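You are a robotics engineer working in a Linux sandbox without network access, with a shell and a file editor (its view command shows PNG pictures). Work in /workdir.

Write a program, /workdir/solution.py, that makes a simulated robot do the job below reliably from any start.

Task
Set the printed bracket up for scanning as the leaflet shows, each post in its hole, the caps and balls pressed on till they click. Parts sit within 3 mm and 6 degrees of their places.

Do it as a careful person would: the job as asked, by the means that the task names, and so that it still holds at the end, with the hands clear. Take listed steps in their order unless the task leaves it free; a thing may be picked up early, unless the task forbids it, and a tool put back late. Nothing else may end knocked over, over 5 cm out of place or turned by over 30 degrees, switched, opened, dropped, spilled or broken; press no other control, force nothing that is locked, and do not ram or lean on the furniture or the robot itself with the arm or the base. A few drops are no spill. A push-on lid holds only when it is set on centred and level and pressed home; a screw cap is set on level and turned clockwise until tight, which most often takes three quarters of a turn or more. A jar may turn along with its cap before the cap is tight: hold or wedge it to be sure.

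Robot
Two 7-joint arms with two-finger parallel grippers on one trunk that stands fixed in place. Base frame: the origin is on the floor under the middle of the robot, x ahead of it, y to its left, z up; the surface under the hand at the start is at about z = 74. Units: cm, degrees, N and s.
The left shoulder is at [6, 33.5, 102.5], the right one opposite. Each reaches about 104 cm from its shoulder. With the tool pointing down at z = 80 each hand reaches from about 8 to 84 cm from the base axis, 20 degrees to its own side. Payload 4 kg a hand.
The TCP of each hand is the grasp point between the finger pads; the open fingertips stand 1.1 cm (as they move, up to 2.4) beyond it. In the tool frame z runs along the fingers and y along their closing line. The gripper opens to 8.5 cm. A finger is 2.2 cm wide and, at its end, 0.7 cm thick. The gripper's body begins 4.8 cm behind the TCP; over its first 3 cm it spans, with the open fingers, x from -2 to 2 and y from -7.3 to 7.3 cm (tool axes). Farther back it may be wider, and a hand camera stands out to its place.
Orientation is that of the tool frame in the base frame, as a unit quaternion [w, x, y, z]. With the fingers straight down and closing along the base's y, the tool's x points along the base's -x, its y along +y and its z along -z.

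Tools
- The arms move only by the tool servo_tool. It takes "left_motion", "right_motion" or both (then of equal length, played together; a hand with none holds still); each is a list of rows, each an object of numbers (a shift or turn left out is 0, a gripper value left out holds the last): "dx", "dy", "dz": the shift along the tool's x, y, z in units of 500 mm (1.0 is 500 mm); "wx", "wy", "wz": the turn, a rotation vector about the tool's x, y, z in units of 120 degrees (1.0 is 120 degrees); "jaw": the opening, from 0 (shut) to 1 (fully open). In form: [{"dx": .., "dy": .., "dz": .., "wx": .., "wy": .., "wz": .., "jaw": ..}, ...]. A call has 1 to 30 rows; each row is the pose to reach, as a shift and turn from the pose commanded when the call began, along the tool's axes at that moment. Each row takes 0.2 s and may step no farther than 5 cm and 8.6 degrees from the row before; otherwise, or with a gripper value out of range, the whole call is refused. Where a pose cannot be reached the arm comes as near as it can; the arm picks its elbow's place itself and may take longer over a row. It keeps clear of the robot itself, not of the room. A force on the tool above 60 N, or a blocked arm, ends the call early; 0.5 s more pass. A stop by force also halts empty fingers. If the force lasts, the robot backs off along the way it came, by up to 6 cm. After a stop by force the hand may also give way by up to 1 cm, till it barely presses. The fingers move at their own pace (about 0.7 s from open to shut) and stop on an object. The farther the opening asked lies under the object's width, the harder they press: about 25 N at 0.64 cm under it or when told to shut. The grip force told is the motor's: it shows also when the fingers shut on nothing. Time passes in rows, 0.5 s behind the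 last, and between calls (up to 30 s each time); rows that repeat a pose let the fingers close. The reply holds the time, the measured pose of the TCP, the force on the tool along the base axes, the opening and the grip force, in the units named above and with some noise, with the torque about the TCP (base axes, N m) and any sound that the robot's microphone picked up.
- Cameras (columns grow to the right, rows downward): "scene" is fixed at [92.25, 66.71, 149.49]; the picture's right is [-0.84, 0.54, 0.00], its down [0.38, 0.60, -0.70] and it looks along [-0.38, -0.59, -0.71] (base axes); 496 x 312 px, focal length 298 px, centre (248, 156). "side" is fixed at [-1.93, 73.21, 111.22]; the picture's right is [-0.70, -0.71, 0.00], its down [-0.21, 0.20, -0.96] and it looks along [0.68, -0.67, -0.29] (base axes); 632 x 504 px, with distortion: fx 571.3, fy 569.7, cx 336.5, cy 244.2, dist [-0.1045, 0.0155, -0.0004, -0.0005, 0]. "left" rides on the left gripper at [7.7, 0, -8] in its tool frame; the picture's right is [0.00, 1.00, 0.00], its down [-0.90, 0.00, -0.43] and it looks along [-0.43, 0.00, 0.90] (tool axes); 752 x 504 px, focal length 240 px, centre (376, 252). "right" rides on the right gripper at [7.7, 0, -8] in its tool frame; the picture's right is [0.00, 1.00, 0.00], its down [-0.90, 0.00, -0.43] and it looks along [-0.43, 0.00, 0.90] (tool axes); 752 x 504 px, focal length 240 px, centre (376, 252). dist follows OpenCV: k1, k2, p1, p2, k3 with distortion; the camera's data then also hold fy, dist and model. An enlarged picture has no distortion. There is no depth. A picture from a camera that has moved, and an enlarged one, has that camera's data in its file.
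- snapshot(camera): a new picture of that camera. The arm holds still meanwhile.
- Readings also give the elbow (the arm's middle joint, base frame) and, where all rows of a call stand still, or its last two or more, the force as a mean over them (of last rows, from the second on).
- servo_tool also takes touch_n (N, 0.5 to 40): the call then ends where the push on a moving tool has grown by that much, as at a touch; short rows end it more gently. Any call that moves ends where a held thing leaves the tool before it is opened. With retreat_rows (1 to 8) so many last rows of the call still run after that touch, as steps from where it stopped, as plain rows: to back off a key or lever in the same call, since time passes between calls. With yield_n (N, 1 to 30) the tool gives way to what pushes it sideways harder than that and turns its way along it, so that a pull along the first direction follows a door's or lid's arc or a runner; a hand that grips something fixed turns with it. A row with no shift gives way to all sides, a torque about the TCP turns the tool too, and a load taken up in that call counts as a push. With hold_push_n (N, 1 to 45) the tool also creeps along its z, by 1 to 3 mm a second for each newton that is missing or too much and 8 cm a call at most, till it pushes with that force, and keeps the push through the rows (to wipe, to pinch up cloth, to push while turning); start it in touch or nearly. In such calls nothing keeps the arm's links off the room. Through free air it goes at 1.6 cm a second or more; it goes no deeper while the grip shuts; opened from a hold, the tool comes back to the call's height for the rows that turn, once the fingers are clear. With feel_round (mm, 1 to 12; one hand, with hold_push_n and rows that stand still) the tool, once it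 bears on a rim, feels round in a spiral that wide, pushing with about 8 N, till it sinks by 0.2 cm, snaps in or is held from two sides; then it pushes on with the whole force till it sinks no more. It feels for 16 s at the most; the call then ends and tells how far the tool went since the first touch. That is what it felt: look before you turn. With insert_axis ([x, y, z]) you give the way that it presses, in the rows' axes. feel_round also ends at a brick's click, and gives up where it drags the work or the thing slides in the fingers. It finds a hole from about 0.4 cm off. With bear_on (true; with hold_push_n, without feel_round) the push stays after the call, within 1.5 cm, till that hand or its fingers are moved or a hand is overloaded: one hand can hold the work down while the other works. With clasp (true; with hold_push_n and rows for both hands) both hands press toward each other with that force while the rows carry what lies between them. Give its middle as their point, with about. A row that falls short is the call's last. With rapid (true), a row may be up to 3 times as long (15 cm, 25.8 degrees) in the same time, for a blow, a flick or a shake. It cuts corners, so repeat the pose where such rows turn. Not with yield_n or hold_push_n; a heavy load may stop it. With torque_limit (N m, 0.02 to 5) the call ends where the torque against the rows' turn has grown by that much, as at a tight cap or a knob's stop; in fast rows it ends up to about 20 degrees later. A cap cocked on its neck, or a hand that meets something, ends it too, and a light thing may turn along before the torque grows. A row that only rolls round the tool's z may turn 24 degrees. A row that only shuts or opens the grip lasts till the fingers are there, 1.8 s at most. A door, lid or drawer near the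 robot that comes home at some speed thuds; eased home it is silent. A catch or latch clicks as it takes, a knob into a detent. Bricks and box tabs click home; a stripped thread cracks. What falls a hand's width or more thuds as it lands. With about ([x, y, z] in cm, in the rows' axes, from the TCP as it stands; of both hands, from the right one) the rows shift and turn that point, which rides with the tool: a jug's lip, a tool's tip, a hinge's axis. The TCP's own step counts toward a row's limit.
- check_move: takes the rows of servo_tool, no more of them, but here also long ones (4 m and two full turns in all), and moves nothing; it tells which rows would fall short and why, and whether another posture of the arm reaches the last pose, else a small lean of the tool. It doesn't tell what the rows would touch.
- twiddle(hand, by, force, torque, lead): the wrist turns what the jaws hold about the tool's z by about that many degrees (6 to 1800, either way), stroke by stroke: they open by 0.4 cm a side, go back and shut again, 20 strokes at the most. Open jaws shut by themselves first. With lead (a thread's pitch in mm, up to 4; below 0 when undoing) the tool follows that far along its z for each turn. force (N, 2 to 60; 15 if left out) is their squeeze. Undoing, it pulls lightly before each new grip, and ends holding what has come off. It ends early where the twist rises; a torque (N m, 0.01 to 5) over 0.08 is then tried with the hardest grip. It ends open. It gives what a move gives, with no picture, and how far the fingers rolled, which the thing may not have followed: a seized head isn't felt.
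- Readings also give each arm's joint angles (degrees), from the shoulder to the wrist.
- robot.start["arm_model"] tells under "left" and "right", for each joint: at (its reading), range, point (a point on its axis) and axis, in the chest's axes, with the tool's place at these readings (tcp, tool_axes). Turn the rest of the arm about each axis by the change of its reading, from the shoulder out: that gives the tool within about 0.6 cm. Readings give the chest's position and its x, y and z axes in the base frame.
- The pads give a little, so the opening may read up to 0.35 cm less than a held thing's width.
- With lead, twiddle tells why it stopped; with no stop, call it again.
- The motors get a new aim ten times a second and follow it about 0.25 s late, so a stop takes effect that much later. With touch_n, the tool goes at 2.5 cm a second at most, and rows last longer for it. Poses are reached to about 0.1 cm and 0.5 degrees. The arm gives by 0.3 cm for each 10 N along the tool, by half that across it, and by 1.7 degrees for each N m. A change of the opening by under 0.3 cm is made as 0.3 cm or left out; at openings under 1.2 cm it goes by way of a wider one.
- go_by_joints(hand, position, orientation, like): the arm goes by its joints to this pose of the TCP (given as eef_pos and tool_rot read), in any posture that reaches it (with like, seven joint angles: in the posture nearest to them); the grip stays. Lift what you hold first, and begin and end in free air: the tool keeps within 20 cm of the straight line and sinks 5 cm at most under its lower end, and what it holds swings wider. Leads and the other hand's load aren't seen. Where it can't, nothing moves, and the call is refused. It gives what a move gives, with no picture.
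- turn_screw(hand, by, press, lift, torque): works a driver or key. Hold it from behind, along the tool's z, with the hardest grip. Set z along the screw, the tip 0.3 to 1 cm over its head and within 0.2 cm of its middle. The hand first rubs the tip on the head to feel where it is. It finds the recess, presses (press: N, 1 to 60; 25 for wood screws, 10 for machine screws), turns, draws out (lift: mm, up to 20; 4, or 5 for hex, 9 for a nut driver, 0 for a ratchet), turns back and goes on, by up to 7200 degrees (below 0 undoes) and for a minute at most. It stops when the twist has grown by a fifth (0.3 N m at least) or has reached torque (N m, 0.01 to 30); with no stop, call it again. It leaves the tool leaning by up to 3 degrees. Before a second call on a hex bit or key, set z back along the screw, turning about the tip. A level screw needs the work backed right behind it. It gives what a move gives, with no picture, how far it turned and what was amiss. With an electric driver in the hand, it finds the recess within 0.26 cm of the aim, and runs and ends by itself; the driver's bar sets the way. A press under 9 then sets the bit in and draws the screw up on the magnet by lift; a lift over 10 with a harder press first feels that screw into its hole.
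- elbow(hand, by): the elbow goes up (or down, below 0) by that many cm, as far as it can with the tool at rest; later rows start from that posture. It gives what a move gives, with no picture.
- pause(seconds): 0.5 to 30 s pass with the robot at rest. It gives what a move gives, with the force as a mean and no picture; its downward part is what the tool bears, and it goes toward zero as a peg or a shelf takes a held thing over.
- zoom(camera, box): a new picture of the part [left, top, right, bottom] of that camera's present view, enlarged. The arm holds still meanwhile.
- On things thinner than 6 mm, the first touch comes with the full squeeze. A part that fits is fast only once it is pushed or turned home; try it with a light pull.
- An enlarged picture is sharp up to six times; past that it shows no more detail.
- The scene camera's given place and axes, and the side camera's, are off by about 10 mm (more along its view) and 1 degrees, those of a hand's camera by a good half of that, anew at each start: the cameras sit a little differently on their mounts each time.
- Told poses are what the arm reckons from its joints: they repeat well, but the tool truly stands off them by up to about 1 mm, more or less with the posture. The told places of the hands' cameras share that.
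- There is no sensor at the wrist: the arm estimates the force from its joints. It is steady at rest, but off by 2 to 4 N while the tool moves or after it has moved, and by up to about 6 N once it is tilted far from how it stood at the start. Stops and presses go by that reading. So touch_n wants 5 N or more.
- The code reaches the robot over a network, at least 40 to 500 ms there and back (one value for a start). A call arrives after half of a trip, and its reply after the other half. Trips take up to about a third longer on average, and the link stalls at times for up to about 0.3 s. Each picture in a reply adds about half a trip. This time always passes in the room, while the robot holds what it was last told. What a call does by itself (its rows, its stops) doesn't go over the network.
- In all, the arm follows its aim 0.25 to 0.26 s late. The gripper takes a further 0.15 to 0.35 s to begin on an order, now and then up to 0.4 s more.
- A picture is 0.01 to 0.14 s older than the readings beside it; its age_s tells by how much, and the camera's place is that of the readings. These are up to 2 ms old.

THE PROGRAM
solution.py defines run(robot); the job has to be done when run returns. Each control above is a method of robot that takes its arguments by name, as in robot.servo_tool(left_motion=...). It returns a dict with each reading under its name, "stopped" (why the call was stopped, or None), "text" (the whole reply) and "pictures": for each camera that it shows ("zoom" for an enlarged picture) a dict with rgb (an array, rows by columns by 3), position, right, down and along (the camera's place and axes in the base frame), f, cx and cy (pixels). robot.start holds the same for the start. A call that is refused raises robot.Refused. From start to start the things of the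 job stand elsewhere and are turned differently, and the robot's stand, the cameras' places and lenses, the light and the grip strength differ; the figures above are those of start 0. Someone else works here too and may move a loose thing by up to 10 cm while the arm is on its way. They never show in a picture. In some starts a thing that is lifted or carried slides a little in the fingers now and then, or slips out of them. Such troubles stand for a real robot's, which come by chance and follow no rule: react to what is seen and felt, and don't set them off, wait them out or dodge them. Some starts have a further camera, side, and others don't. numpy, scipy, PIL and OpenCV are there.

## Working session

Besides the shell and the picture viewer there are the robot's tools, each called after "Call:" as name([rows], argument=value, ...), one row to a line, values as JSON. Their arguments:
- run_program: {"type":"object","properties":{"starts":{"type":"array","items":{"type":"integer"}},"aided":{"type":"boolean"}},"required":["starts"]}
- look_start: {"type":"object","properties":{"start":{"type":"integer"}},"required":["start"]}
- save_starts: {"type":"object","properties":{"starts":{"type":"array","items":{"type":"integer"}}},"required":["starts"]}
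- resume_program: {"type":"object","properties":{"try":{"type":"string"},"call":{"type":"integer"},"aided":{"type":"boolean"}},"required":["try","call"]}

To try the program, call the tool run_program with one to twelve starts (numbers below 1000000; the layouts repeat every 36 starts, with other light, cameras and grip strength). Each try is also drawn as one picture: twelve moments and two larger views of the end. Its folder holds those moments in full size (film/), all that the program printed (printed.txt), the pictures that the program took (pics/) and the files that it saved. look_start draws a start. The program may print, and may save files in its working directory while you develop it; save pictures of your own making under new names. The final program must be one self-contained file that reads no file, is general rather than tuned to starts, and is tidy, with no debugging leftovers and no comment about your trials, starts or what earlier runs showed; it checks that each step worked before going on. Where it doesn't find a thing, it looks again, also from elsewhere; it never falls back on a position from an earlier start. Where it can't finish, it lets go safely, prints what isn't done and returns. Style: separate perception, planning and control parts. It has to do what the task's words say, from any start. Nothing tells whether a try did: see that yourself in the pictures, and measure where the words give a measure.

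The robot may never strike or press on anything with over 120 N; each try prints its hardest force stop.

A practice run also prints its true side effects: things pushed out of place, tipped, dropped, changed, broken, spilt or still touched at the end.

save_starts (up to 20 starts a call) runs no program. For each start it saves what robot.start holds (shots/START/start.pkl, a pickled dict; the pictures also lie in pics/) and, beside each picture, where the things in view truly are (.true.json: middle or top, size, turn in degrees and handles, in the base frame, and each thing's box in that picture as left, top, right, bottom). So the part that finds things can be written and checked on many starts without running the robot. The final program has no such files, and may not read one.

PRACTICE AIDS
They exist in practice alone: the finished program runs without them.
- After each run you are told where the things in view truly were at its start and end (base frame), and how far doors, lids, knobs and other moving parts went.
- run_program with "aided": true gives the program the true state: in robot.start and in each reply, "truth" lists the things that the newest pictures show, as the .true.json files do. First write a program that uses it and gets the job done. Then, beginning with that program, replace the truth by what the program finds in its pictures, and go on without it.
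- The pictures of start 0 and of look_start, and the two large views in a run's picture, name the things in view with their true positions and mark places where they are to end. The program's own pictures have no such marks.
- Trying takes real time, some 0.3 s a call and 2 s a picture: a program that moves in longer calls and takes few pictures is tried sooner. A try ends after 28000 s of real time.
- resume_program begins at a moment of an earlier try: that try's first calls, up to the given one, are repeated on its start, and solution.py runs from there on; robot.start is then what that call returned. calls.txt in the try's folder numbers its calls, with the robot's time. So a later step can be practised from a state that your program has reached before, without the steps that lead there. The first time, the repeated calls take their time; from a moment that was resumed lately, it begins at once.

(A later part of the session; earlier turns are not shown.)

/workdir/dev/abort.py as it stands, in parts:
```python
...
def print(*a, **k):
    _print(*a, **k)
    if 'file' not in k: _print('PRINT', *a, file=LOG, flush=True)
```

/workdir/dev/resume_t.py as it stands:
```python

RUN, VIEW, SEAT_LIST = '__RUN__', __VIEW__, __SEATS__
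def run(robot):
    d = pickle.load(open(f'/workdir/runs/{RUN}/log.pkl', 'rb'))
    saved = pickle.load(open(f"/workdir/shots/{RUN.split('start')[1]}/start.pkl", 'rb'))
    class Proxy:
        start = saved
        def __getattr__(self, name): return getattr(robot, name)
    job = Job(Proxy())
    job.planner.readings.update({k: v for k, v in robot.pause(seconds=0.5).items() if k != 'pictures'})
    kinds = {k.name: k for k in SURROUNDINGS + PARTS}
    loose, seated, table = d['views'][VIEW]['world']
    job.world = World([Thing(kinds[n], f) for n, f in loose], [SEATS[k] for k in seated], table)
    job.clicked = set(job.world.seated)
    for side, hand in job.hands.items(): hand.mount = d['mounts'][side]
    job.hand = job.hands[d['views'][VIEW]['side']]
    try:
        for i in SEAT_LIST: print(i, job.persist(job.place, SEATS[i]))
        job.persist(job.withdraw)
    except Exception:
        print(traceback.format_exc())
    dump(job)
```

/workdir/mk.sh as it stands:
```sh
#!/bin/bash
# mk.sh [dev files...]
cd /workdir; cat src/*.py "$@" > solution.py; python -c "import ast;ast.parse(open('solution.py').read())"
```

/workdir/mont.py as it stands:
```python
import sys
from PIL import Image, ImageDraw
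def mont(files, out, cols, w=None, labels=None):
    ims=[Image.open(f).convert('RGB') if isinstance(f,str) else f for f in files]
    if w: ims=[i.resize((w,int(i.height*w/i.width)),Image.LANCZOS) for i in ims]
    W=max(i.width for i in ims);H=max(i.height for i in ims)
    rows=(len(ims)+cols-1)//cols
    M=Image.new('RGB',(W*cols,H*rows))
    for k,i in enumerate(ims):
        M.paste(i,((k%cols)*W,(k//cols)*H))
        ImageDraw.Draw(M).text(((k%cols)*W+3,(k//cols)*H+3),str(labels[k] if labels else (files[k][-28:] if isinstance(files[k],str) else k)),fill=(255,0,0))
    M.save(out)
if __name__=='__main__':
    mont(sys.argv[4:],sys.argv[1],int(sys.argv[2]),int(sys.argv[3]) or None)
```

View /workdir/v/a.png

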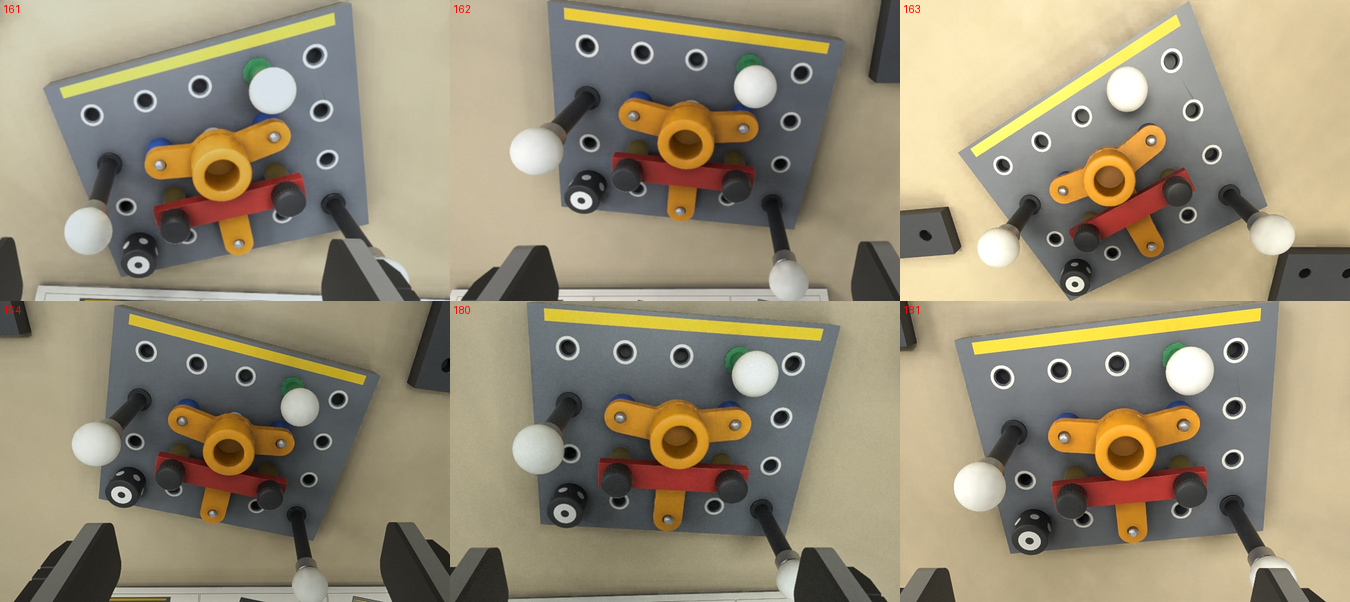

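```bash
cd /workdir && sed -n 1625,1700p solution.py; cat dev/log.py; cat mkres.sh; cat dev/res147.py; cat runs/039_start161/calls.txt | awk '{printf "%s:%s:%s ", $1,$2,substr($4,1,4)} END{print ""}'
```

```text
        axes = Rotation.from_matrix(np.stack([picture[name] for name in ('right', 'down', 'along')], 1))
        self.mount = inverse(self.tool) @ pose(picture['position'], axes.as_matrix())
        self.table_colour = find_table_colour(View(picture, self.tool, self.opening, self.mount, None))
        self.first_view = self._view(picture)
        self.load = None       # the held part, with its frame in the tool's
        self.clicked = False   # whether a click was heard since the last push began

    @property
    def tool(self):
        w, x, y, z = self.readings[f'{self.side}_tool_rot']
        return pose(self.readings[f'{self.side}_eef_pos'], Rotation.from_quat([x, y, z, w]).as_matrix())

    @property
    def opening(self):
        return self.readings[f'{self.side}_width']

    @property
    def joints(self):
        return np.array(self.readings[f'{self.side}_joint angles'])

    @property
    def held(self):
        return Thing(self.load.kind, self.tool @ self.load.frame)

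    def _view(self, picture):
        return View(picture, self.tool, self.opening, self.mount, self.table_colour)

    def look(self):
        view = self._view(self.robot.snapshot(camera=self.side)['pictures'][self.side])
        if self.load:
            view.hand.append(self.held)
        return view

    def look_at(self, points, border):
        """An enlarged view of the points with a border of so many cm round them."""
        wide = self.first_view
        as_first = apply(wide.frame @ inverse(self.tool @ self.mount), points)
        pixels = np.clip(wide.project(as_first), 0, wide.size)
        low, high = pixels.min(0), pixels.max(0)
        share = np.max((high - low + 2 * border * wide.scale(as_first.mean(0))) / wide.size)
        size = np.clip(share, 1 / 6, 0.99) * wide.size
        corner = np.clip((low + high - size) / 2, 0.1, wide.size - size - 0.1)
        reply = self.robot.zoom(camera=self.side, box=[*corner.tolist(), *(corner + size).tolist()])
        return self._view(reply['pictures']['zoom'])

    def follow(self, poses, opening=None, aim=None, **options):
        """Go through the poses; returns whether the touch that the options ask for ended the move.

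        aim is the commanded pose, if a force holds the tool off it.
        """
        while len(poses):
            steps = inverse(self.tool if aim is None else aim) @ np.asarray(poses[:30])
            turns = to_rotvec(steps[:, :3, :3])
            count = max(np.argmax(np.append(np.linalg.norm(turns, axis=1) > 165, True)), 1)
            rows = [dict(zip(('dx', 'dy', 'dz', 'wx', 'wy', 'wz'), map(float, [*step[:3, 3] / 50, *spin / 120])))
                    for step, spin in zip(steps[:count], turns)]
            if opening is not None:
                rows[0]['jaw'] = float(np.clip(opening / JAW_SPAN, 0, 1))
            stopped = self._note(self.robot.servo_tool(**{f'{self.side}_motion': rows}, **options))
            if stopped and not options:
                raise Setback(f'the {self.side} hand was stopped: {stopped}')
            if stopped or not self.is_at(poses[count - 1]):
                return bool(stopped)
            poses, opening, aim = poses[count:], None, None
        return False

    def _note(self, reply):
        """Take in the readings and sounds of a move; returns why it was stopped, if it was."""
        self.readings.update(reply)
        self.clicked |= any(sound in reply['text'].partition('heard:')[2] for sound in ('snap', 'click'))
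        self._check_load()
        return reply['stopped']

    def move(self, goal, opening=None, step=2.0, **options):
        """Go straight to a pose nearby."""
        return self.follow([*blend(self.tool, goal, step=step), goal], opening, **options)


# ---- development only
import pickle, time, traceback, sys
np.set_printoptions(precision=2, suppress=True, linewidth=200)
VIEWS, EVENTS = [], []
T0 = time.time()
LOG = open('log.txt', 'w')
def log(*a):
    print(*a, file=LOG, flush=True)
def wrap_method(cls, name, after):
    old = getattr(cls, name)
    def new(*a, **k):
        r = old(*a, **k); after(r, *a, **k); return r
    setattr(cls, name, new)
def wrap_function(name, after):
    old = globals()[name]
    def new(*a, **k):
        r = old(*a, **k); after(r, *a, **k); return r
    globals()[name] = new
def _v(r, hand, picture):
    r.index = len(VIEWS)
    VIEWS.append(dict(side=hand.side, jpg=cv2.imencode('.jpg', np.asarray(picture['rgb'], 'u1'), [cv2.IMWRITE_JPEG_QUALITY, 99, cv2.IMWRITE_JPEG_SAMPLING_FACTOR, cv2.IMWRITE_JPEG_SAMPLING_FACTOR_444])[1], f=picture['f'], cx=picture['cx'], cy=picture['cy'], tool=r.tool, opening=hand.opening, mount=hand.mount, table=hand.table_colour, t=hand.readings['t'],
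                      world=_w(JOB[0].world) if JOB else None, load=_t(getattr(hand, 'load', None))))
    log(f"  view {r.index} {hand.side[0]} f{picture['f']:.0f}")
JOB = []
def _t(t): return t and (t.kind.name, t.frame.copy())
def _w(w): return [_t(t) for t in w.loose], [SEATS.index(s) for s in w.seated], w.table
wrap_method(Hand, '_view', _v)
REPLY = [None]
_note = Hand._note
def note(self, reply):
    REPLY[0] = reply
    if self.load and abs(reply[self.side + '_width'] - self.load.kind.width) > .5: log('    LOST', reply[self.side + '_eef_pos'], reply[self.side + '_width'], reply['stopped'], reply['text'].partition('heard:')[2][:40])
    return _note(self, reply)
Hand._note = note
def _f(r, hand, poses, opening=None, aim=None, **o):
    r = REPLY[0]
    g = np.asarray(poses[-1]); e = hand.tool[:3, 3] - g[:3, 3]
    sound = [l for l in r['text'].split('\n') if not any(l.startswith(p) for p in ('t:', 'left', 'right', 'chest'))]
    sound = [l.split(';')[0].replace('the force on the tool changed by as much as was asked', 'TOUCH').replace('(left hand)', '').replace('(right hand)', '') for l in sound]
    o = {k: v for k, v in o.items() if k != 'insert_axis'}
    log(f"    t{r['t']:.0f} {hand.side[0]} n{len(poses)} {o or ''} at{hand.tool[:3, 3]} e{e} r{np.linalg.norm(to_rotvec(g[:3, :3].T @ hand.tool[:3, :3])):.1f} w{hand.opening} g{r[hand.side + '_grip_force']} F{r[hand.side + '_ft_force']}", *sound)
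wrap_method(Hand, 'follow', _f)
wrap_method(Hand, '_travel_by_joints', lambda r, hand, goal, opening: log('    BY JOINTS', hand.side, goal[:3, 3], hand.joints))
def _d(a, b, axes=np.eye(3)):
    return f"{axes.T @ (b.centre - a.centre)} rot{axes.T @ to_rotvec(b.frame[:3, :3] @ a.frame[:3, :3].T)}"
LAST = []
wrap_function('fit', lambda r, *a, **k: LAST.append(r[1]))
def _h(r, held, view, b):
    EVENTS.append(('hand', view.index, _t(held), _t(r)))
    log('  in hand', held.kind.name, r and _d(held, r, view.tool[:3, :3]), 'sup' + '/'.join(f'{x:.2f}' for x in LAST[-5:]))
wrap_function('find_in_hand', _h)
def _p(r, world, view, held=()):
    plate = world.plate
    EVENTS.append(('plate', view.index, _t(plate), _t(r)))
    log('  plate', r and _d(plate, r), f'sup{LAST[-1]:.2f}')
wrap_function('find_plate_nearby', _p)
def _s(r, world, seat, view):
    t = Thing(seat.kind, seat.frame(world.plate))
    EVENTS.append(('seat', view.index, _t(t), _t(r)))
    log('  on seat', seat.kind.name, r and _d(t, r), f'sup{LAST[-2]:.2f}/{LAST[-1]:.2f}')
wrap_function('find_on_seat', _s)
_refind = World.refind
def refind(self, thing, view):
    old = Thing(thing.kind, thing.frame); r = _refind(self, thing, view)
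    EVENTS.append(('refind', view.index, _t(old), _t(thing) if r else None))
    log('  refind', thing.kind.name, old.centre, _d(old, thing) if r else 'GONE', f'merit{MERIT[-2]:.2f}/{MERIT[-1]:.2f}')
    return r
World.refind = refind
MERIT = []
wrap_method(World, 'appraise', lambda r, *a, **k: MERIT.append(r[0]))
wrap_function('right_way_round', lambda r, thing, view, b: r is not thing and log('  FLIPPED', LAST[-2:]))
wrap_method(Job, '__init__', lambda r, job, robot: JOB.append(job))
_search = World.search
def search(self, views, *a, **k):
    old = list(self.loose); _search(self, views, *a, **k)
    new = [f'{t.kind.name}{t.centre.round(1)}/{t.tilt:.0f}' for t in self.loose if t not in old]
    if new: log('  found', *new, 'missing', [k.name for k in SURROUNDINGS + PARTS if self.missing(k)])
World.search = search
_place = Job.place
def place(self, seat, attempt):
    log(f'SEAT {SEATS.index(seat)} {seat.kind.name} #{attempt} real {time.time() - T0:.0f}'); _place(self, seat, attempt)
Job.place = place
def dump(job):
    pickle.dump(dict(views=VIEWS, events=EVENTS, mounts={s: h.mount for s, h in job.hands.items()}, world=_w(job.world)), open('log.pkl', 'wb'))
wrap_method(Planner, 'way_to_seat', lambda r, *a: log('  way', r and f"{r.side} cost{r.cost:.1f} tilt{angle_between(r.grasp[:3, 2], -Z):.0f} at{r.grasp[:3, 3]} open{r.opening:.1f} {'' if r.stopover is None else 'STOPOVER'}"))
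wrap_method(Planner, 'shoving', lambda r, P, thing, w: log('  SHOVE', thing.centre, r and (r[0], r[1][:3, 3], r[2][:3, 3])))
_study = World.study
def study(self, thing, views):
    old = list(self.loose); _study(self, thing, views)
    new = [t for t in self.loose if t not in old]
    for v in views: EVENTS.append(('study', v.index, _t(thing), _t(new[0]) if new else None))
    log('  STUDY', thing.kind.name, thing.centre, round(thing.tilt), '->', [(t.centre, round(t.tilt)) for t in new], f'{max(MERIT[-25:]):.2f}')
World.study = study
_print = print
def print(*a, **k):
    if 'file' in k or not str(a[0]).startswith(('Not done', 'Setback')): _print(*a, **k)
    if 'file' not in k: _print('PRINT', *a, file=LOG, flush=True)
#!/bin/bash
# mkres.sh run view "[seats]" : builds the program and prints the call to resume at
sed "s/__RUN__/$1/; s/__VIEW__/$2/; s/__SEATS__/$3/" dev/resume_t.py > dev/_r.py; ./mk.sh dev/log.py dev/_r.py
awk -v n=$2 '$4=="snapshot"||$4=="zoom"{k++; if(k==n-1) print "call", $0}' runs/$1/calls.txt
python -c "import pickle;print(pickle.load(open('runs/$1/log.pkl','rb'))['views'][$2]['t'])"

def run(robot):
    loose, table, H = pickle.load(open('/workdir/v/035_start147.pkl', 'rb'))
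    saved = pickle.load(open('/workdir/shots/147/start.pkl', 'rb'))
    class Proxy:
        start = saved
        def __getattr__(self, name): return getattr(robot, name)
    job = Job(Proxy())
    job.planner.readings.update({k: v for k, v in robot.pause(seconds=0.5).items() if k != 'pictures'})
    kinds = {k.name: k for k in SURROUNDINGS}
    job.world = World([Thing(kinds[n], f) for n, f in loose if n in kinds], SEATS[:15], table)
    job.clicked = set(job.world.seated)
    for side, hand in job.hands.items(): hand.mount = H[side][1]
    job.hand = job.hands['right']
    try:
        print(job.persist(lambda seat, attempt: job.place(seat, attempt + 1), SEATS[15]))
        job.persist(job.inspect)
        job.persist(job.withdraw)
        job.report()
    except Exception:
        print(traceback.format_exc())
    dump(job)
1:9.4:serv 2:12.2:serv 3:12.4:snap 4:17.2:serv 5:17.3:snap 6:22.2:serv 7:22.2:snap 8:25.3:serv 9:25.4:snap 10:30.2:serv 11:30.3:snap 12:42.3:serv 13:47.7:serv 14:47.8:snap 15:52.6:serv 16:52.7:snap 17:57.6:serv 18:57.7:snap 19:60.7:serv 20:60.8:snap 21:65.7:serv 22:65.8:snap 23:88.8:serv 24:93.2:serv 25:93.3:zoom 26:93.5:snap 27:94.6:serv 28:97.6:serv 29:97.6:zoom 30:99.6:serv 31:101.0:serv 32:104.8:serv 33:104.9:snap 34:105.2:zoom 35:106.6:serv 36:109.0:serv 37:117.7:serv 38:117.8:zoom 39:119.7:serv 40:121.6:serv 41:121.6:zoom 42:127.1:serv 43:133.9:serv 44:134.1:zoom 45:134.3:snap 46:135.3:serv 47:138.3:serv 48:138.4:zoom 49:140.3:serv 50:141.7:serv 51:144.9:serv 52:145.0:snap 53:145.3:zoom 54:146.7:serv 55:150.3:serv 56:150.4:zoom 57:152.5:serv 58:154.3:serv 59:154.4:zoom 60:163.1:serv 61:167.5:serv 62:167.6:zoom 63:167.9:snap 64:169.0:serv 65:172.1:serv 66:172.2:zoom 67:174.2:serv 68:175.6:serv 69:182.2:serv 70:183.1:serv 71:184.3:serv 72:187.1:serv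 73:188.9:serv 74:190.7:serv 75:190.8:snap 76:194.6:serv 77:194.6:zoom 78:194.9:snap 79:196.0:serv 80:199.0:serv 81:199.1:zoom 82:201.1:serv 83:202.5:serv 84:208.3:serv 85:208.4:snap 86:208.7:zoom 87:210.1:serv 88:213.7:serv 89:213.8:zoom 90:215.8:serv 91:217.8:serv 92:217.9:zoom 93:222.6:serv 94:222.7:zoom 95:222.9:snap 96:224.0:serv 97:227.0:serv 98:227.1:zoom 99:229.0:serv 100:230.4:serv 101:234.2:serv 102:234.3:snap 103:234.6:zoom 104:235.9:serv 105:239.6:serv 106:239.7:zoom 107:241.5:serv 108:243.3:serv 109:243.4:zoom 110:248.0:serv 111:248.1:zoom 112:248.3:snap 113:249.3:serv 114:252.3:serv 115:252.4:zoom 116:254.5:serv 117:255.9:serv 118:262.6:serv 119:266.1:serv 120:266.2:snap 121:266.5:zoom 122:267.9:serv 123:271.7:serv 124:271.8:zoom 125:273.8:serv 126:275.6:serv 127:275.7:zoom 128:279.3:serv 129:279.4:zoom 130:279.6:snap 131:280.7:serv 132:283.7:serv 133:283.8:zoom 134:285.8:serv 135:287.2:serv 136:290.4:serv 137:290.5:snap 138:290.8:zoom 139:292.3:serv 140:296.0:serv 141:296.1:zoom 142:298.2:serv 143:300.0:serv 144:300.1:zoom 145:303.6:serv 146:303.6:zoom 147:303.9:snap 148:304.9:serv 149:307.9:serv 150:308.0:zoom 151:310.1:serv 152:311.5:serv 153:316.1:serv 154:316.2:snap 155:316.6:zoom 156:318.0:serv 157:322.5:serv 158:322.6:zoom 159:324.6:serv 160:326.4:serv 161:326.5:zoom 162:331.2:serv 163:331.3:zoom 164:331.5:snap 165:332.6:serv 166:335.5:serv 167:335.6:zoom 168:337.9:serv 169:339.3:serv 170:343.5:serv 171:343.6:snap 172:344.0:zoom 173:345.4:serv 174:348.8:serv 175:348.9:zoom 176:352.2:serv 177:353.2:serv 178:355.0:serv 179:356.8:serv 180:356.9:zoom 181:361.7:serv 182:361.8:zoom 183:362.0:snap 184:363.1:serv 185:366.0:serv 186:366.1:zoom 187:368.2:serv 188:369.6:serv 189:375.6:serv 190:375.7:snap 191:376.0:zoom 192:377.4:serv 193:380.3:serv 194:380.4:zoom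 195:383.6:serv 196:384.6:serv 197:386.4:serv 198:388.2:serv 199:388.3:zoom 200:390.5:serv 201:391.9:serv 202:396.5:serv 203:397.9:serv 204:399.1:serv 205:399.2:zoom 206:405.4:serv 207:409.5:serv 208:409.6:zoom 209:409.8:snap 210:410.9:serv 211:413.9:serv 212:414.0:zoom 213:416.1:serv 214:417.5:serv 215:424.2:serv 216:426.3:serv 217:426.4:snap 218:426.7:zoom 219:428.1:serv 220:432.1:serv 221:432.2:zoom 222:434.0:serv 223:435.8:serv 224:435.9:zoom 225:439.7:serv 226:439.8:zoom 227:440.0:snap 228:441.0:serv 229:444.0:serv 230:444.1:zoom 231:446.2:serv 232:447.6:serv 233:451.4:serv 234:451.5:snap 235:451.8:zoom 236:453.2:serv 237:456.8:serv 238:456.9:zoom 239:458.9:serv 240:460.7:serv 241:460.8:zoom 242:465.0:serv 243:465.1:zoom 244:465.3:snap 245:466.4:serv 246:469.4:serv 247:469.5:zoom 248:471.4:serv 249:472.8:serv 250:475.8:serv 251:475.9:snap 252:476.2:zoom 253:477.6:serv 254:481.1:serv 255:481.2:zoom 256:483.2:serv 257:485.1:serv 258:485.2:zoom 259:490.2:serv 260:496.6:serv 261:496.7:zoom 262:496.9:snap 263:498.0:serv 264:501.0:serv 265:501.1:zoom 266:503.2:serv 267:504.6:serv 268:511.0:serv 269:511.1:snap 270:511.4:zoom 271:512.8:serv 272:516.2:serv 273:516.4:zoom 274:518.4:serv 275:520.1:serv 276:520.2:zoom 277:526.2:serv 278:530.8:serv 279:530.9:zoom 280:536.4:snap 281:537.5:serv 282:540.5:serv 283:540.6:zoom 284:547.9:serv 285:549.3:serv 286:555.3:serv 287:555.4:snap 288:555.7:zoom 289:557.9:serv 290:558.0:snap 291:558.3:zoom 292:559.8:serv 293:562.8:serv 294:562.9:zoom 295:566.3:serv 296:567.2:serv 297:569.0:serv 298:570.9:serv 299:570.9:zoom 300:578.4:serv 301:585.0:serv 302:586.8:serv 303:586.9:zoom 304:587.2:snap 305:588.4:serv 306:591.4:serv 307:591.5:zoom 308:593.7:serv 309:595.1:serv 310:599.9:serv 311:600.0:snap 312:600.3:zoom 313:601.8:serv 314:605.0:serv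 315:606.8:serv 316:608.6:serv 317:608.7:zoom 318:617.5:serv 319:617.6:zoom 320:617.9:snap 321:618.9:serv 322:621.9:serv 323:622.0:zoom 324:624.0:serv 325:625.4:serv 326:630.6:serv 327:631.8:serv 328:634.6:serv 329:636.4:serv 330:638.2:serv 331:638.3:snap 332:645.9:serv 333:648.3:serv 334:648.4:zoom 335:648.6:snap 336:649.7:serv 337:652.7:serv 338:652.8:zoom 339:659.6:serv 340:661.0:serv 341:666.3:serv 342:666.4:snap 343:666.7:zoom 344:668.2:serv 345:671.6:serv 346:673.4:serv 347:675.2:serv 348:675.3:zoom 349:679.3:serv 350:679.4:snap 351:679.5:zoom 352:685.8:serv 
```

```bash
cd /workdir && ls runs/039_start161/pics | grep png | tr '\n' ' '; cat sheet.py; grep -n "def find_on_seat" -A40 solution.py
```

```text
000_left.png 000_right.png 000_scene.png 000_side.png 004_left.png 007_left.png 009_left.png 012_left.png 015_left.png 020_right.png 022_right.png 025_right.png 028_right.png 030_right.png 035_zoom.png 036_left.png 040_zoom.png 045_left.png 046_zoom.png 052_zoom.png 055_zoom.png 060_zoom.png 061_right.png 064_zoom.png 069_right.png 070_zoom.png 074_zoom.png 077_zoom.png 081_zoom.png 082_left.png 086_zoom.png 096_left.png 099_zoom.png 100_left.png 103_zoom.png 108_left.png 109_zoom.png 112_zoom.png 115_zoom.png 118_zoom.png 119_left.png 122_zoom.png 126_left.png 127_zoom.png 131_zoom.png 134_zoom.png 137_zoom.png 138_left.png 141_zoom.png 147_left.png 148_zoom.png 151_zoom.png 154_zoom.png 157_zoom.png 158_left.png 161_zoom.png 165_left.png 166_zoom.png 170_zoom.png 173_zoom.png 175_zoom.png 176_left.png 179_zoom.png 184_left.png 185_zoom.png 188_zoom.png 191_zoom.png 193_zoom.png 194_left.png 198_zoom.png 202_left.png 203_zoom.png 206_zoom.png 212_zoom.png 214_zoom.png 215_left.png 218_zoom.png 223_left.png 224_zoom.png 227_zoom.png 232_zoom.png 239_zoom.png 242_zoom.png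 243_right.png 246_zoom.png 252_right.png 253_zoom.png 256_zoom.png 259_zoom.png 262_zoom.png 263_right.png 266_zoom.png 270_right.png 271_zoom.png 274_zoom.png 277_zoom.png 280_zoom.png 281_right.png 284_zoom.png 288_right.png 289_zoom.png 292_zoom.png 295_zoom.png 299_zoom.png 300_left.png 303_zoom.png 307_left.png 308_zoom.png 312_zoom.png 315_zoom.png 318_zoom.png 319_right.png 322_zoom.png 327_right.png 328_zoom.png 330_right.png 331_zoom.png 334_zoom.png 339_zoom.png 344_zoom.png 345_right.png 348_zoom.png 352_right.png 353_zoom.png 358_zoom.png 361_zoom.png 362_right.png 365_zoom.png 373_right.png 376_zoom.png 377_right.png 381_zoom.png 385_right.png 386_zoom.png 391_zoom.png 393_right.png 394_zoom.png import sys,glob
from PIL import Image
from mont import mont
run,a,b=sys.argv[1],int(sys.argv[2]),int(sys.argv[3])
fs=[f for f in sorted(glob.glob(f'runs/{run}/pics/*.png')) if a<=int(f.split('/')[-1][:3])<=b and (len(sys.argv)<6 or 'zoom' in f)]
mont([Image.open(f) for f in fs],sys.argv[4],6,230,labels=[f.split('/')[-1][:-4] for f in fs])
print(len(fs))
1124:def find_on_seat(world, seat, view):
1125-    """Fit a part that should stand on its seat, or nearly; None if it doesn't show there."""
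1126-    plate = find_plate_nearby(world, view) or world.plate
1127-    others = [Thing(other.kind, other.frame(plate)) for other in world.seated if other is not seat]
1128-    starts = [(0, [0.1, 0.1, 0.1, 1, 1, 1], max(0.2 * view.scale(plate.centre), 4)),
1129-              (seat.kind.entry, [0.4, 0.4, 0.4, 8, 8, 3], 20)]
1130-    fits = [fit(Thing(seat.kind, shifted(seat.frame(plate), height * Z)), [view], np.eye(3), spread, reach, others)
1131-            for height, spread, reach in starts]
1132-    thing = first_unless_bettered(fits, 0.45)
1133-    return thing and Thing(seat.kind, world.plate.frame @ inverse(plate.frame) @ thing.frame)
1134-
1135-
1136-# =============================================================================
1137-# Planning
1138-# =============================================================================
1139-
1140-class Kinematics:
1141-    """One arm's joints, solved with the third joint (the elbow's swing) held still."""
1142-
1143-    def __init__(self, model, chest):
1144-        self.at = np.array(model['at'], float)
1145-        self.limits = np.array(model['range'], float)
1146-        self.points = apply(chest, model['point'])
1147-        self.axes = unit(np.array(model['axis']) @ chest[:3, :3].T)
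1148-        self.tool = chest @ pose(model['tcp'], Rotation.from_matrix(np.array(model['tool_axes']).T).as_matrix())
1149-        self.shoulder = self.points[1]
1150-        self.wrist_in_tool = apply(inverse(self.tool), self.points[5])
1151-        roll, bend = turn(self.axes[4], -self.at[4]), turn(self.axes[5], -self.at[5])
1152-        self.straight_wrist = roll @ bend @ turn(self.axes[6], -self.at[6]) @ self.tool[:3, :3]
1153-        hinge = roll @ self.axes[5]
1154-        self.wrist_basis = np.stack([np.cross(hinge, self.axes[4]), hinge, self.axes[4]], 1)
1155-        self.last_sign = np.sign(roll @ bend @ self.axes[6] @ self.axes[4])
1156-
1157-    def _upper_arm(self, q):
1158-        """The forearm's turn, the wrist's place, and how that place moves with the joints 1, 2 and 4."""
1159-        rotation, point = np.tile(np.eye(3), (len(q), 1, 1)), np.tile(self.points[0], (len(q), 1))
1160-        points, axes = [], []
1161-        for j, following in enumerate((1, 2, 3, 5)):
1162-            points.append(point)
1163-            axes.append(rotation @ self.axes[j])
1164-            rotation = rotation @ turn(self.axes[j], q[:, j] - self.at[j])
```

```bash
cd /workdir && python sheet.py 039_start161 200 245 v/a.png z; cat > solution.py <<'E'
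def run(robot):
    print(robot.start['text'])
E
```

```text
10
```

View /workdir/v/a.png

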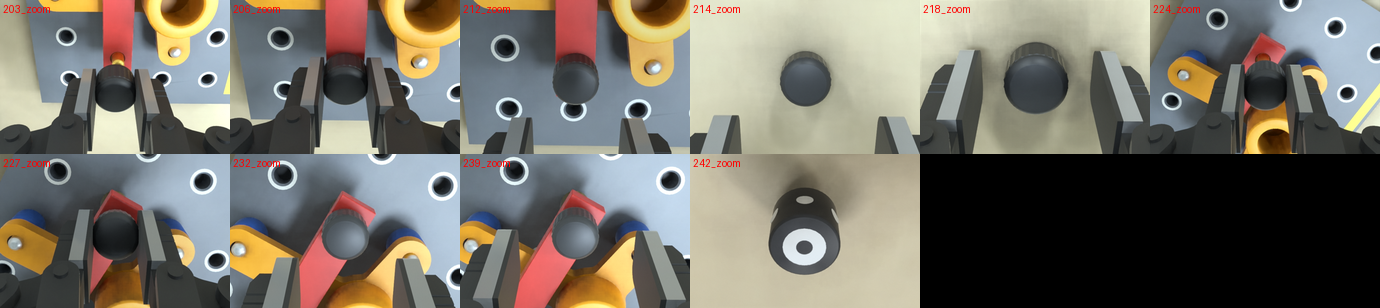

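Call:
resume_program(try="039_start161", call=202)

```text
start 161: the program ran to its end; ended at 397 s after 0 calls; force stops 0; side effects: sc knob is still touched; picture: runs/040_start161/film.png
truly, at the start (base frame, cm): hole plate middle [66.8, -0.4, 75.0], turned -75.0 degrees; rest post middle [66.4, 33.9, 76.1], turned 165.0 degrees; rest post middle [45.7, 11.9, 76.1], turned 47.0 degrees; rest post middle [63.8, 28.0, 75.1], turned -109.0 degrees; clamp post middle [72.3, 39.2, 76.9], turned -31.0 degrees; clamp post middle [51.0, 38.4, 76.9], turned -39.0 degrees; printed bracket middle [70.5, 21.7, 75.7], turned -87.0 degrees; clamp strap middle [40.0, -2.4, 74.5], turned 31.0 degrees; long stem middle [53.7, -19.4, 79.2], turned -76.0 degrees; long stem middle [56.0, -28.3, 79.2], turned -76.0 degrees; short stem middle [66.1, -30.6, 76.5], turned -168.0 degrees; target drum middle [44.4, -26.9, 75.9], turned -135.0 degrees; clamp cap middle [41.6, 21.1, 74.8], turned 126.0 degrees; clamp cap middle [73.7, 45.0, 74.8], turned -94.0 degrees; reference ball middle [72.7, -37.7, 75.3], turned 62.0 degrees; reference ball middle [73.2, -27.9, 75.3], turned -85.0 degrees
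truly, at the end (base frame, cm): hole plate middle [66.8, -0.4, 75.0], turned -75.0 degrees; rest post middle [63.6, 3.1, 76.9], turned 136.0 degrees; rest post middle [65.8, -5.0, 76.9], turned 2.0 degrees; rest post middle [72.8, 1.3, 76.9], turned -168.0 degrees; clamp post middle [67.7, 4.2, 77.7], turned -75.0 degrees; clamp post middle [69.9, -3.9, 77.7], turned -158.0 degrees; printed bracket middle [68.7, 0.2, 79.5], turned -75.0 degrees; clamp strap middle [68.8, 0.2, 79.1], turned 106.0 degrees; long stem middle [53.7, -19.4, 79.2], turned -76.0 degrees; long stem middle [56.0, -28.3, 79.2], turned -76.0 degrees; short stem middle [66.1, -30.6, 76.5], turned -168.0 degrees; target drum middle [44.4, -26.9, 75.9], turned -135.0 degrees; clamp cap middle [70.0, -3.8, 80.6], turned -121.0 degrees; clamp cap middle [67.7, 4.2, 80.4], turned -139.0 degrees; reference ball middle [72.7, -37.7, 75.3], turned 62.0 degrees; reference ball middle [73.2, -27.9, 75.3], turned -85.0 degrees
t: 396.5
left_eef_pos: [70.36, -4.22, 83.95]
left_tool_rot: [0.036, 0.919, -0.381, 0.094]
left_ft_force: [-4.5, 3.9, 32.4]
left_ft_torque: [-0.12, -0.04, 0.05]
left_width: 0.0
left_grip_force: 16.9
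left_joint angles: [27.5, 63.9, -4.3, 38.8, 1.1, 66.2, 15.7]
left_elbow: [39.71, 15.99, 120.98]
right_eef_pos: [37.8, -52.01, 101.96]
right_tool_rot: [-0.002, 0.992, 0.129, 0.002]
right_ft_force: [0.0, -1.2, -1.8]
right_ft_torque: [0.21, -0.04, -0.09]
right_width: 3.17
right_grip_force: 0.1
right_joint angles: [-32.1, 10.5, -1.0, 100.0, -0.2, 69.5, 46.0]
right_elbow: [12.21, -37.51, 143.9]
left joints allow a turn about the tool's z of: [170.0, -210.0]
chest position: [-0.07, -0.0, 102.49]
chest axes: [[1.0, 0.0, 0.0009], [0.0, 1.0, -0.0001], [-0.0009, 0.0001, 1.0]]
heard: snap
```

```bash
cd /workdir && cat > solution.py <<'E'
def run(robot):
    print([l for l in robot.start['text'].split('\n') if l.startswith(('left_eef', 'left_tool', 'left_ft', 'left_w', 'heard'))], robot.start['stopped'])
    r = robot.snapshot(camera='scene')
    for t in r['truth']:
        if any(k in str(t) for k in ('clamp',)): print(t)
E
grep -n "def pressing" -A32 src/e_plan.py; grep -n "def sits_on" -A10 src/*.py; grep -n "GIVE\|SPLAY" src/*.py; cat shots/147/pics/000_scene.true.json | head -30
```

```text
323:    def pressing(self, seat, world, at_work):
324-        """The hand and the tool pose for pressing on a seated part with shut fingertips, or None."""
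325-        tools = tips_at(apply(seat.frame(world.plate), seat.kind.length * Z), np.arange(0, 360, 15), PITCHES[:7])
326-        points, tilts = obstacle_points(world.things()), angle_between(tools[:, :3, 2], -Z)
327-        above = shifted(tools, 0.5 * Z)
328-        options = {side: self.best_pose(above, self.pose_costs(side, tools, 3) + tilts / 12, 0, points)
329-                   for side in SIDES}
330-        side = min(options, key=lambda side: options[side][0] + 0.7 * (side != at_work))
331-        return None if options[side][1] is None else (side, shifted(options[side][1], -0.5 * Z))
332-
333-    def shoving(self, thing, world):
334-        """The hand and the two tool poses between which its shut fingertips move a part into the open, or None."""
335-        points = obstacle_points(world.without(thing).things())
336-        on_top = tips_on_top(thing)
337-        on_top = on_top[[self.crowding(tool, 0, points) < np.inf for tool in on_top]]
338-        best = (np.inf, None)
339-        for ahead, hindrance in ways_out(thing, points):
340-            stroke = SHOVE * ahead
341-            swept = np.concatenate([points - share * stroke for share in (0, 0.33, 0.67, 1)])
342-            with_thing = np.concatenate([thing.skin, swept])
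343-            options = [(*tips_behind(thing, ahead, share), with_thing) for share in (0.4, 0.7)] + [(on_top, 8, swept)]
344-            for (tools, extra, obstacles), side in product(options, SIDES):
345-                costs = self.pose_costs(side, tools) + self.staleness(tools) + hindrance + extra
346-                cost, tool = self.best_pose(tools, np.where(costs < best[0], costs, np.inf), 0, obstacles)
347-                if cost < best[0]:
348-                    best = (cost, (side, tool, shifted(tool, stroke)))
349-        return best[1]
350-
351-    def lookout(self, side, x, y, yaw):
352-        """A tool pose high over a place on the table, leaning toward it if it lies beyond easy reach."""
353-        out = SIDES[side]
354-        tool = pose((np.clip(x, 38, 70), out * np.clip(out * y, -20, 50), TABLE_Z + 24), tool_axes(yaw))
355-        place = self.arms[side].drawn_in(tool)[:3, 3]
src/e_plan.py:231:def sits_on(seat, thing, plate):
src/e_plan.py-232-    """Whether no corner of the part is far from where the seat would have it."""
src/e_plan.py-233-    due = nearest_alike(seat.kind, seat.frame(plate), thing.frame)
src/e_plan.py-234-    off = np.linalg.norm(apply(thing.frame, seat.kind.corners) - apply(due, seat.kind.corners), axis=1)
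src/e_plan.py-235-    return off.max() < 0.5 and thing.tilt < 7
src/e_plan.py-236-
src/e_plan.py-237-
src/e_plan.py-238-def follow_thing(tool, thing, before):
src/e_plan.py-239-    """The tool pose that stands to the thing as this one stood to its earlier frame."""
src/e_plan.py-240-    return nearest_alike(thing.kind, thing.frame, before) @ inverse(before) @ tool
src/e_plan.py-241-
src/f_control.py:7:GIVE = 0.08   # how far the arm gives for each newton of a downward push
src/f_control.py:8:SPLAY = 0.2   # the share of that by which it also gives away from its shoulder
src/f_control.py:104:        heights = np.arange(self.tool[2, 3] - goal[2, 3], -0.5 - force * GIVE, -0.2)[1:31]
src/f_control.py:105:        rows = [shifted(goal, height * Z + SPLAY * min(height, 0) * outward) for height in heights]
{"time_s": 0.0, "things": [{"name": "hole plate", "centre": [53.3, -8.9, 75.0], "size": [22.4, 18.4, 2.0], "yaw": 70.0, "tilt": 0, "foot_top_z": [74.0, 76.0], "box": [214, 137, 306, 205]}, {"name": "rest post", "centre": [65.2, 16.5, 76.1], "size": [2.2, 2.2, 4.2], "yaw": -105.0, "tilt": 0, "foot_top_z": [74.0, 78.2], "box": [309, 120, 316, 131]}, {"name": "rest post", "centre": [73.4, 11.2, 76.1], "size": [2.2, 2.2, 4.2], "yaw": -104.0, "tilt": 0, "foot_top_z": [74.0, 78.2], "box": [331, 132, 338, 143]}, {"name": "rest post", "centre": [60.7, 25.9, 76.1], "size": [2.2, 2.2, 4.2], "yaw": -167.0, "tilt": 0, "foot_top_z": [74.0, 78.2], "box": [301, 104, 307, 115]}, {"name": "clamp post", "centre": [81.1, 9.5, 76.9], "size": [1.8, 1.8, 5.9], "yaw": -160.0, "tilt": 0, "foot_top_z": [74.0, 79.9], "box": [355, 134, 362, 150]}, {"name": "clamp post", "centre": [41.6, 8.6, 76.9], "size": [1.8, 1.8, 5.9], "yaw": -172.0, "tilt": 0, "foot_top_z": [74.0, 79.9], "box": [239, 117, 244, 132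]}, {"name": "printed bracket", "centre": [65.9, 40.2, 75.7], "size": [10.7, 11.0, 3.4], "yaw": 65.0, "tilt": 0, "foot_top_z": [74.0, 77.4], "box": [309, 91, 338, 107]}, {"name": "clamp strap", "centre": [69.3, -35.8, 74.5], "size": [11.2, 2.0, 1.0], "yaw": -25.0, "tilt": 0, "foot_top_z": [74.0, 75.0], "box": [277, 240, 321, 275]}, {"name": "long stem", "centre": [56.4, -34.5, 79.2], "size": [2.0, 2.0, 9.3], "yaw": -83.0, "tilt": 0, "foot_top_z": [74.6, 83.9], "box": [243, 214, 251, 239]}, {"name": "long stem", "centre": [57.5, -43.6, 79.2], "size": [2.0, 2.0, 9.3], "yaw": -83.0, "tilt": 0, "foot_top_z": [74.6, 83.9], "box": [236, 248, 245, 274]}, {"name": "short stem", "centre": [67.2, -45.3, 76.5], "size": [2.0, 2.0, 5.1], "yaw": 110.0, "tilt": 0, "foot_top_z": [74.0, 79.1], "box": [277, 279, 286, 295]}, {"name": "target drum", "centre": [66.4, -27.1, 75.9], "size": [3.0, 3.0, 3.8], "yaw": -100.0, "tilt": 0, "foot_top_z": [74.0, 77.8], "box": [287, 212, 300, 228]}, {"name": "clamp cap", "centre": [52.1, 26.2, 74.8], "size": [2.2, 2.2, 1.6], "yaw": -85.0, "tilt": 0, "foot_top_z": [74.0, 75.6], "box": [278, 106, 284, 112]}, {"name": "clamp cap", "centre": [75.1, 0.5, 74.8], "size": [2.2, 2.2, 1.6], "yaw": -102.0, "tilt": 0, "foot_top_z": [74.0, 75.6], "box": [332, 158, 340, 166]}, {"name": "reference ball", "centre": [79.3, -4.9, 75.3], "size": [2.8, 2.8, 3.6], "yaw": 170.0, "tilt": 76, "foot_top_z": [73.5, 77.1], "box": [343, 170, 356, 179]}, {"name": "reference ball", "centre": [42.7, -46.3, 75.3], "size": [2.8, 2.8, 3.6], "yaw": 69.0, "tilt": 76, "foot_top_z": [73.5, 77.1], "box": [167, 257, 183, 273]}]}
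```

Call:
resume_program(try="039_start161", call=193, aided=true)

```text
start 161: the program ran to its end; ended at 380 s after 1 calls; force stops 0; side effects: sc knob is still touched; picture: runs/041_start161/film.png
truly, at the start (base frame, cm): hole plate middle [66.8, -0.4, 75.0], turned -75.0 degrees; rest post middle [66.4, 33.9, 76.1], turned 165.0 degrees; rest post middle [45.7, 11.9, 76.1], turned 47.0 degrees; rest post middle [63.8, 28.0, 75.1], turned -109.0 degrees; clamp post middle [72.3, 39.2, 76.9], turned -31.0 degrees; clamp post middle [51.0, 38.4, 76.9], turned -39.0 degrees; printed bracket middle [70.5, 21.7, 75.7], turned -87.0 degrees; clamp strap middle [40.0, -2.4, 74.5], turned 31.0 degrees; long stem middle [53.7, -19.4, 79.2], turned -76.0 degrees; long stem middle [56.0, -28.3, 79.2], turned -76.0 degrees; short stem middle [66.1, -30.6, 76.5], turned -168.0 degrees; target drum middle [44.4, -26.9, 75.9], turned -135.0 degrees; clamp cap middle [41.6, 21.1, 74.8], turned 126.0 degrees; clamp cap middle [73.7, 45.0, 74.8], turned -94.0 degrees; reference ball middle [72.7, -37.7, 75.3], turned 62.0 degrees; reference ball middle [73.2, -27.9, 75.3], turned -85.0 degrees
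truly, at the end (base frame, cm): hole plate middle [66.8, -0.4, 75.0], turned -75.0 degrees; rest post middle [63.6, 3.1, 76.9], turned 136.0 degrees; rest post middle [65.8, -5.0, 76.9], turned 2.0 degrees; rest post middle [72.8, 1.3, 76.9], turned -168.0 degrees; clamp post middle [67.7, 4.2, 77.7], turned -75.0 degrees; clamp post middle [69.9, -3.9, 77.8], turned -158.0 degrees; printed bracket middle [68.7, 0.2, 79.5], turned -75.0 degrees; clamp strap middle [68.8, 0.2, 79.1], turned 106.0 degrees; long stem middle [53.7, -19.4, 79.2], turned -76.0 degrees; long stem middle [56.0, -28.3, 79.2], turned -76.0 degrees; short stem middle [66.1, -30.6, 76.5], turned -168.0 degrees; target drum middle [44.4, -26.9, 75.9], turned -135.0 degrees; clamp cap middle [70.0, -4.0, 80.9], turned -126.0 degrees; clamp cap middle [67.7, 4.2, 80.4], turned -139.0 degrees; reference ball middle [72.7, -37.7, 75.3], turned 62.0 degrees; reference ball middle [73.2, -27.9, 75.3], turned -85.0 degrees
['left_eef_pos: [69.89, -3.8, 82.9]', 'left_tool_rot: [0.036, 0.921, -0.377, 0.087]', 'left_ft_force: [-1.4, 0.0, 0.1]', 'left_ft_torque: [-0.07, -0.26, 0.16]', 'left_width: 2.21'] stopped in row 10 (left hand): the force on the tool changed by as much as was asked; the commanded pose now lies on the row's line, as far along as the tool got
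{'name': 'clamp post', 'centre': [67.7, 4.2, 77.7], 'size': [1.8, 1.8, 5.9], 'yaw': -75.0, 'tilt': 0, 'foot_top_z': [74.8, 80.7]}
{'name': 'clamp post', 'centre': [69.9, -3.9, 77.8], 'size': [1.8, 1.8, 5.9], 'yaw': -158.0, 'tilt': 1, 'foot_top_z': [74.8, 80.7]}
{'name': 'clamp strap', 'centre': [68.8, 0.2, 79.1], 'size': [11.2, 2.0, 1.0], 'yaw': 106.0, 'tilt': 0, 'foot_top_z': [78.6, 79.7]}
{'name': 'clamp cap', 'centre': [70.0, -4.0, 80.9], 'size': [2.2, 2.2, 1.6], 'yaw': -126.0, 'tilt': 15, 'foot_top_z': [79.8, 82.0]}
{'name': 'clamp cap', 'centre': [67.7, 4.2, 80.4], 'size': [2.2, 2.2, 1.6], 'yaw': -139.0, 'tilt': 0, 'foot_top_z': [79.6, 81.2]}
```

```bash
cd /workdir && cat > solution.py <<'E'
def run(robot):
    for k in range(2):
        r = robot.snapshot(camera='scene')
        for t in r['truth']:
            if any(k in str(t) for k in ('clamp',)): print(t)
        robot.servo_tool(left_motion=[dict(dz=-0.03), dict(dz=-0.06), dict(dz=-0.06)])
E
```

```text
(no output)
```

Call:
resume_program(try="039_start161", call=202, aided=true)

```text
start 161: the program ran to its end; ended at 399 s after 4 calls; force stops 0; side effects: none; picture: runs/042_start161/film.png
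truly, at the start (base frame, cm): hole plate middle [66.8, -0.4, 75.0], turned -75.0 degrees; rest post middle [66.4, 33.9, 76.1], turned 165.0 degrees; rest post middle [45.7, 11.9, 76.1], turned 47.0 degrees; rest post middle [63.8, 28.0, 75.1], turned -109.0 degrees; clamp post middle [72.3, 39.2, 76.9], turned -31.0 degrees; clamp post middle [51.0, 38.4, 76.9], turned -39.0 degrees; printed bracket middle [70.5, 21.7, 75.7], turned -87.0 degrees; clamp strap middle [40.0, -2.4, 74.5], turned 31.0 degrees; long stem middle [53.7, -19.4, 79.2], turned -76.0 degrees; long stem middle [56.0, -28.3, 79.2], turned -76.0 degrees; short stem middle [66.1, -30.6, 76.5], turned -168.0 degrees; target drum middle [44.4, -26.9, 75.9], turned -135.0 degrees; clamp cap middle [41.6, 21.1, 74.8], turned 126.0 degrees; clamp cap middle [73.7, 45.0, 74.8], turned -94.0 degrees; reference ball middle [72.7, -37.7, 75.3], turned 62.0 degrees; reference ball middle [73.2, -27.9, 75.3], turned -85.0 degrees
truly, at the end (base frame, cm): hole plate middle [66.8, -0.4, 75.0], turned -75.0 degrees; rest post middle [63.6, 3.1, 76.9], turned 136.0 degrees; rest post middle [65.8, -5.0, 76.9], turned 2.0 degrees; rest post middle [72.8, 1.3, 76.9], turned -168.0 degrees; clamp post middle [69.9, -3.9, 77.7], turned -157.0 degrees; printed bracket middle [68.7, 0.2, 79.5], turned -75.0 degrees; clamp strap middle [68.8, 0.2, 79.1], turned 105.0 degrees; long stem middle [53.7, -19.4, 79.2], turned -76.0 degrees; long stem middle [56.0, -28.3, 79.2], turned -76.0 degrees; short stem middle [66.1, -30.6, 76.5], turned -168.0 degrees; target drum middle [44.4, -26.9, 75.9], turned -135.0 degrees; clamp cap middle [70.0, -3.9, 80.6], turned -121.0 degrees; clamp cap middle [67.7, 4.3, 80.4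], turned -140.0 degrees; reference ball middle [72.7, -37.7, 75.3], turned 62.0 degrees; reference ball middle [73.2, -27.9, 75.3], turned -85.0 degrees; reference ball middle [78.7, -37.3, 75.3], turned 102.0 degrees
{'name': 'clamp post', 'centre': [69.9, -3.9, 77.7], 'size': [1.8, 1.8, 5.9], 'yaw': -158.0, 'tilt': 0, 'foot_top_z': [74.8, 80.7]}
{'name': 'clamp strap', 'centre': [68.8, 0.2, 79.1], 'size': [11.2, 2.0, 1.0], 'yaw': 106.0, 'tilt': 0, 'foot_top_z': [78.6, 79.6]}
{'name': 'clamp cap', 'centre': [70.0, -3.8, 80.6], 'size': [2.2, 2.2, 1.6], 'yaw': -121.0, 'tilt': 0, 'foot_top_z': [79.8, 81.4]}
{'name': 'clamp cap', 'centre': [67.7, 4.2, 80.4], 'size': [2.2, 2.2, 1.6], 'yaw': -139.0, 'tilt': 0, 'foot_top_z': [79.6, 81.2]}
{'name': 'clamp post', 'centre': [69.8, -3.8, 77.8], 'size': [1.8, 1.8, 5.9], 'yaw': -157.0, 'tilt': 3, 'foot_top_z': [74.8, 80.8]}
{'name': 'clamp strap', 'centre': [68.7, 0.3, 79.2], 'size': [11.2, 2.0, 1.0], 'yaw': 104.0, 'tilt': 0, 'foot_top_z': [78.6, 79.7]}
{'name': 'clamp cap', 'centre': [69.7, -3.6, 80.6], 'size': [2.2, 2.2, 1.6], 'yaw': -121.0, 'tilt': 4, 'foot_top_z': [79.7, 81.5]}
{'name': 'clamp cap', 'centre': [67.7, 4.4, 80.5], 'size': [2.2, 2.2, 1.6], 'yaw': -139.0, 'tilt': 1, 'foot_top_z': [79.6, 81.3]}
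```

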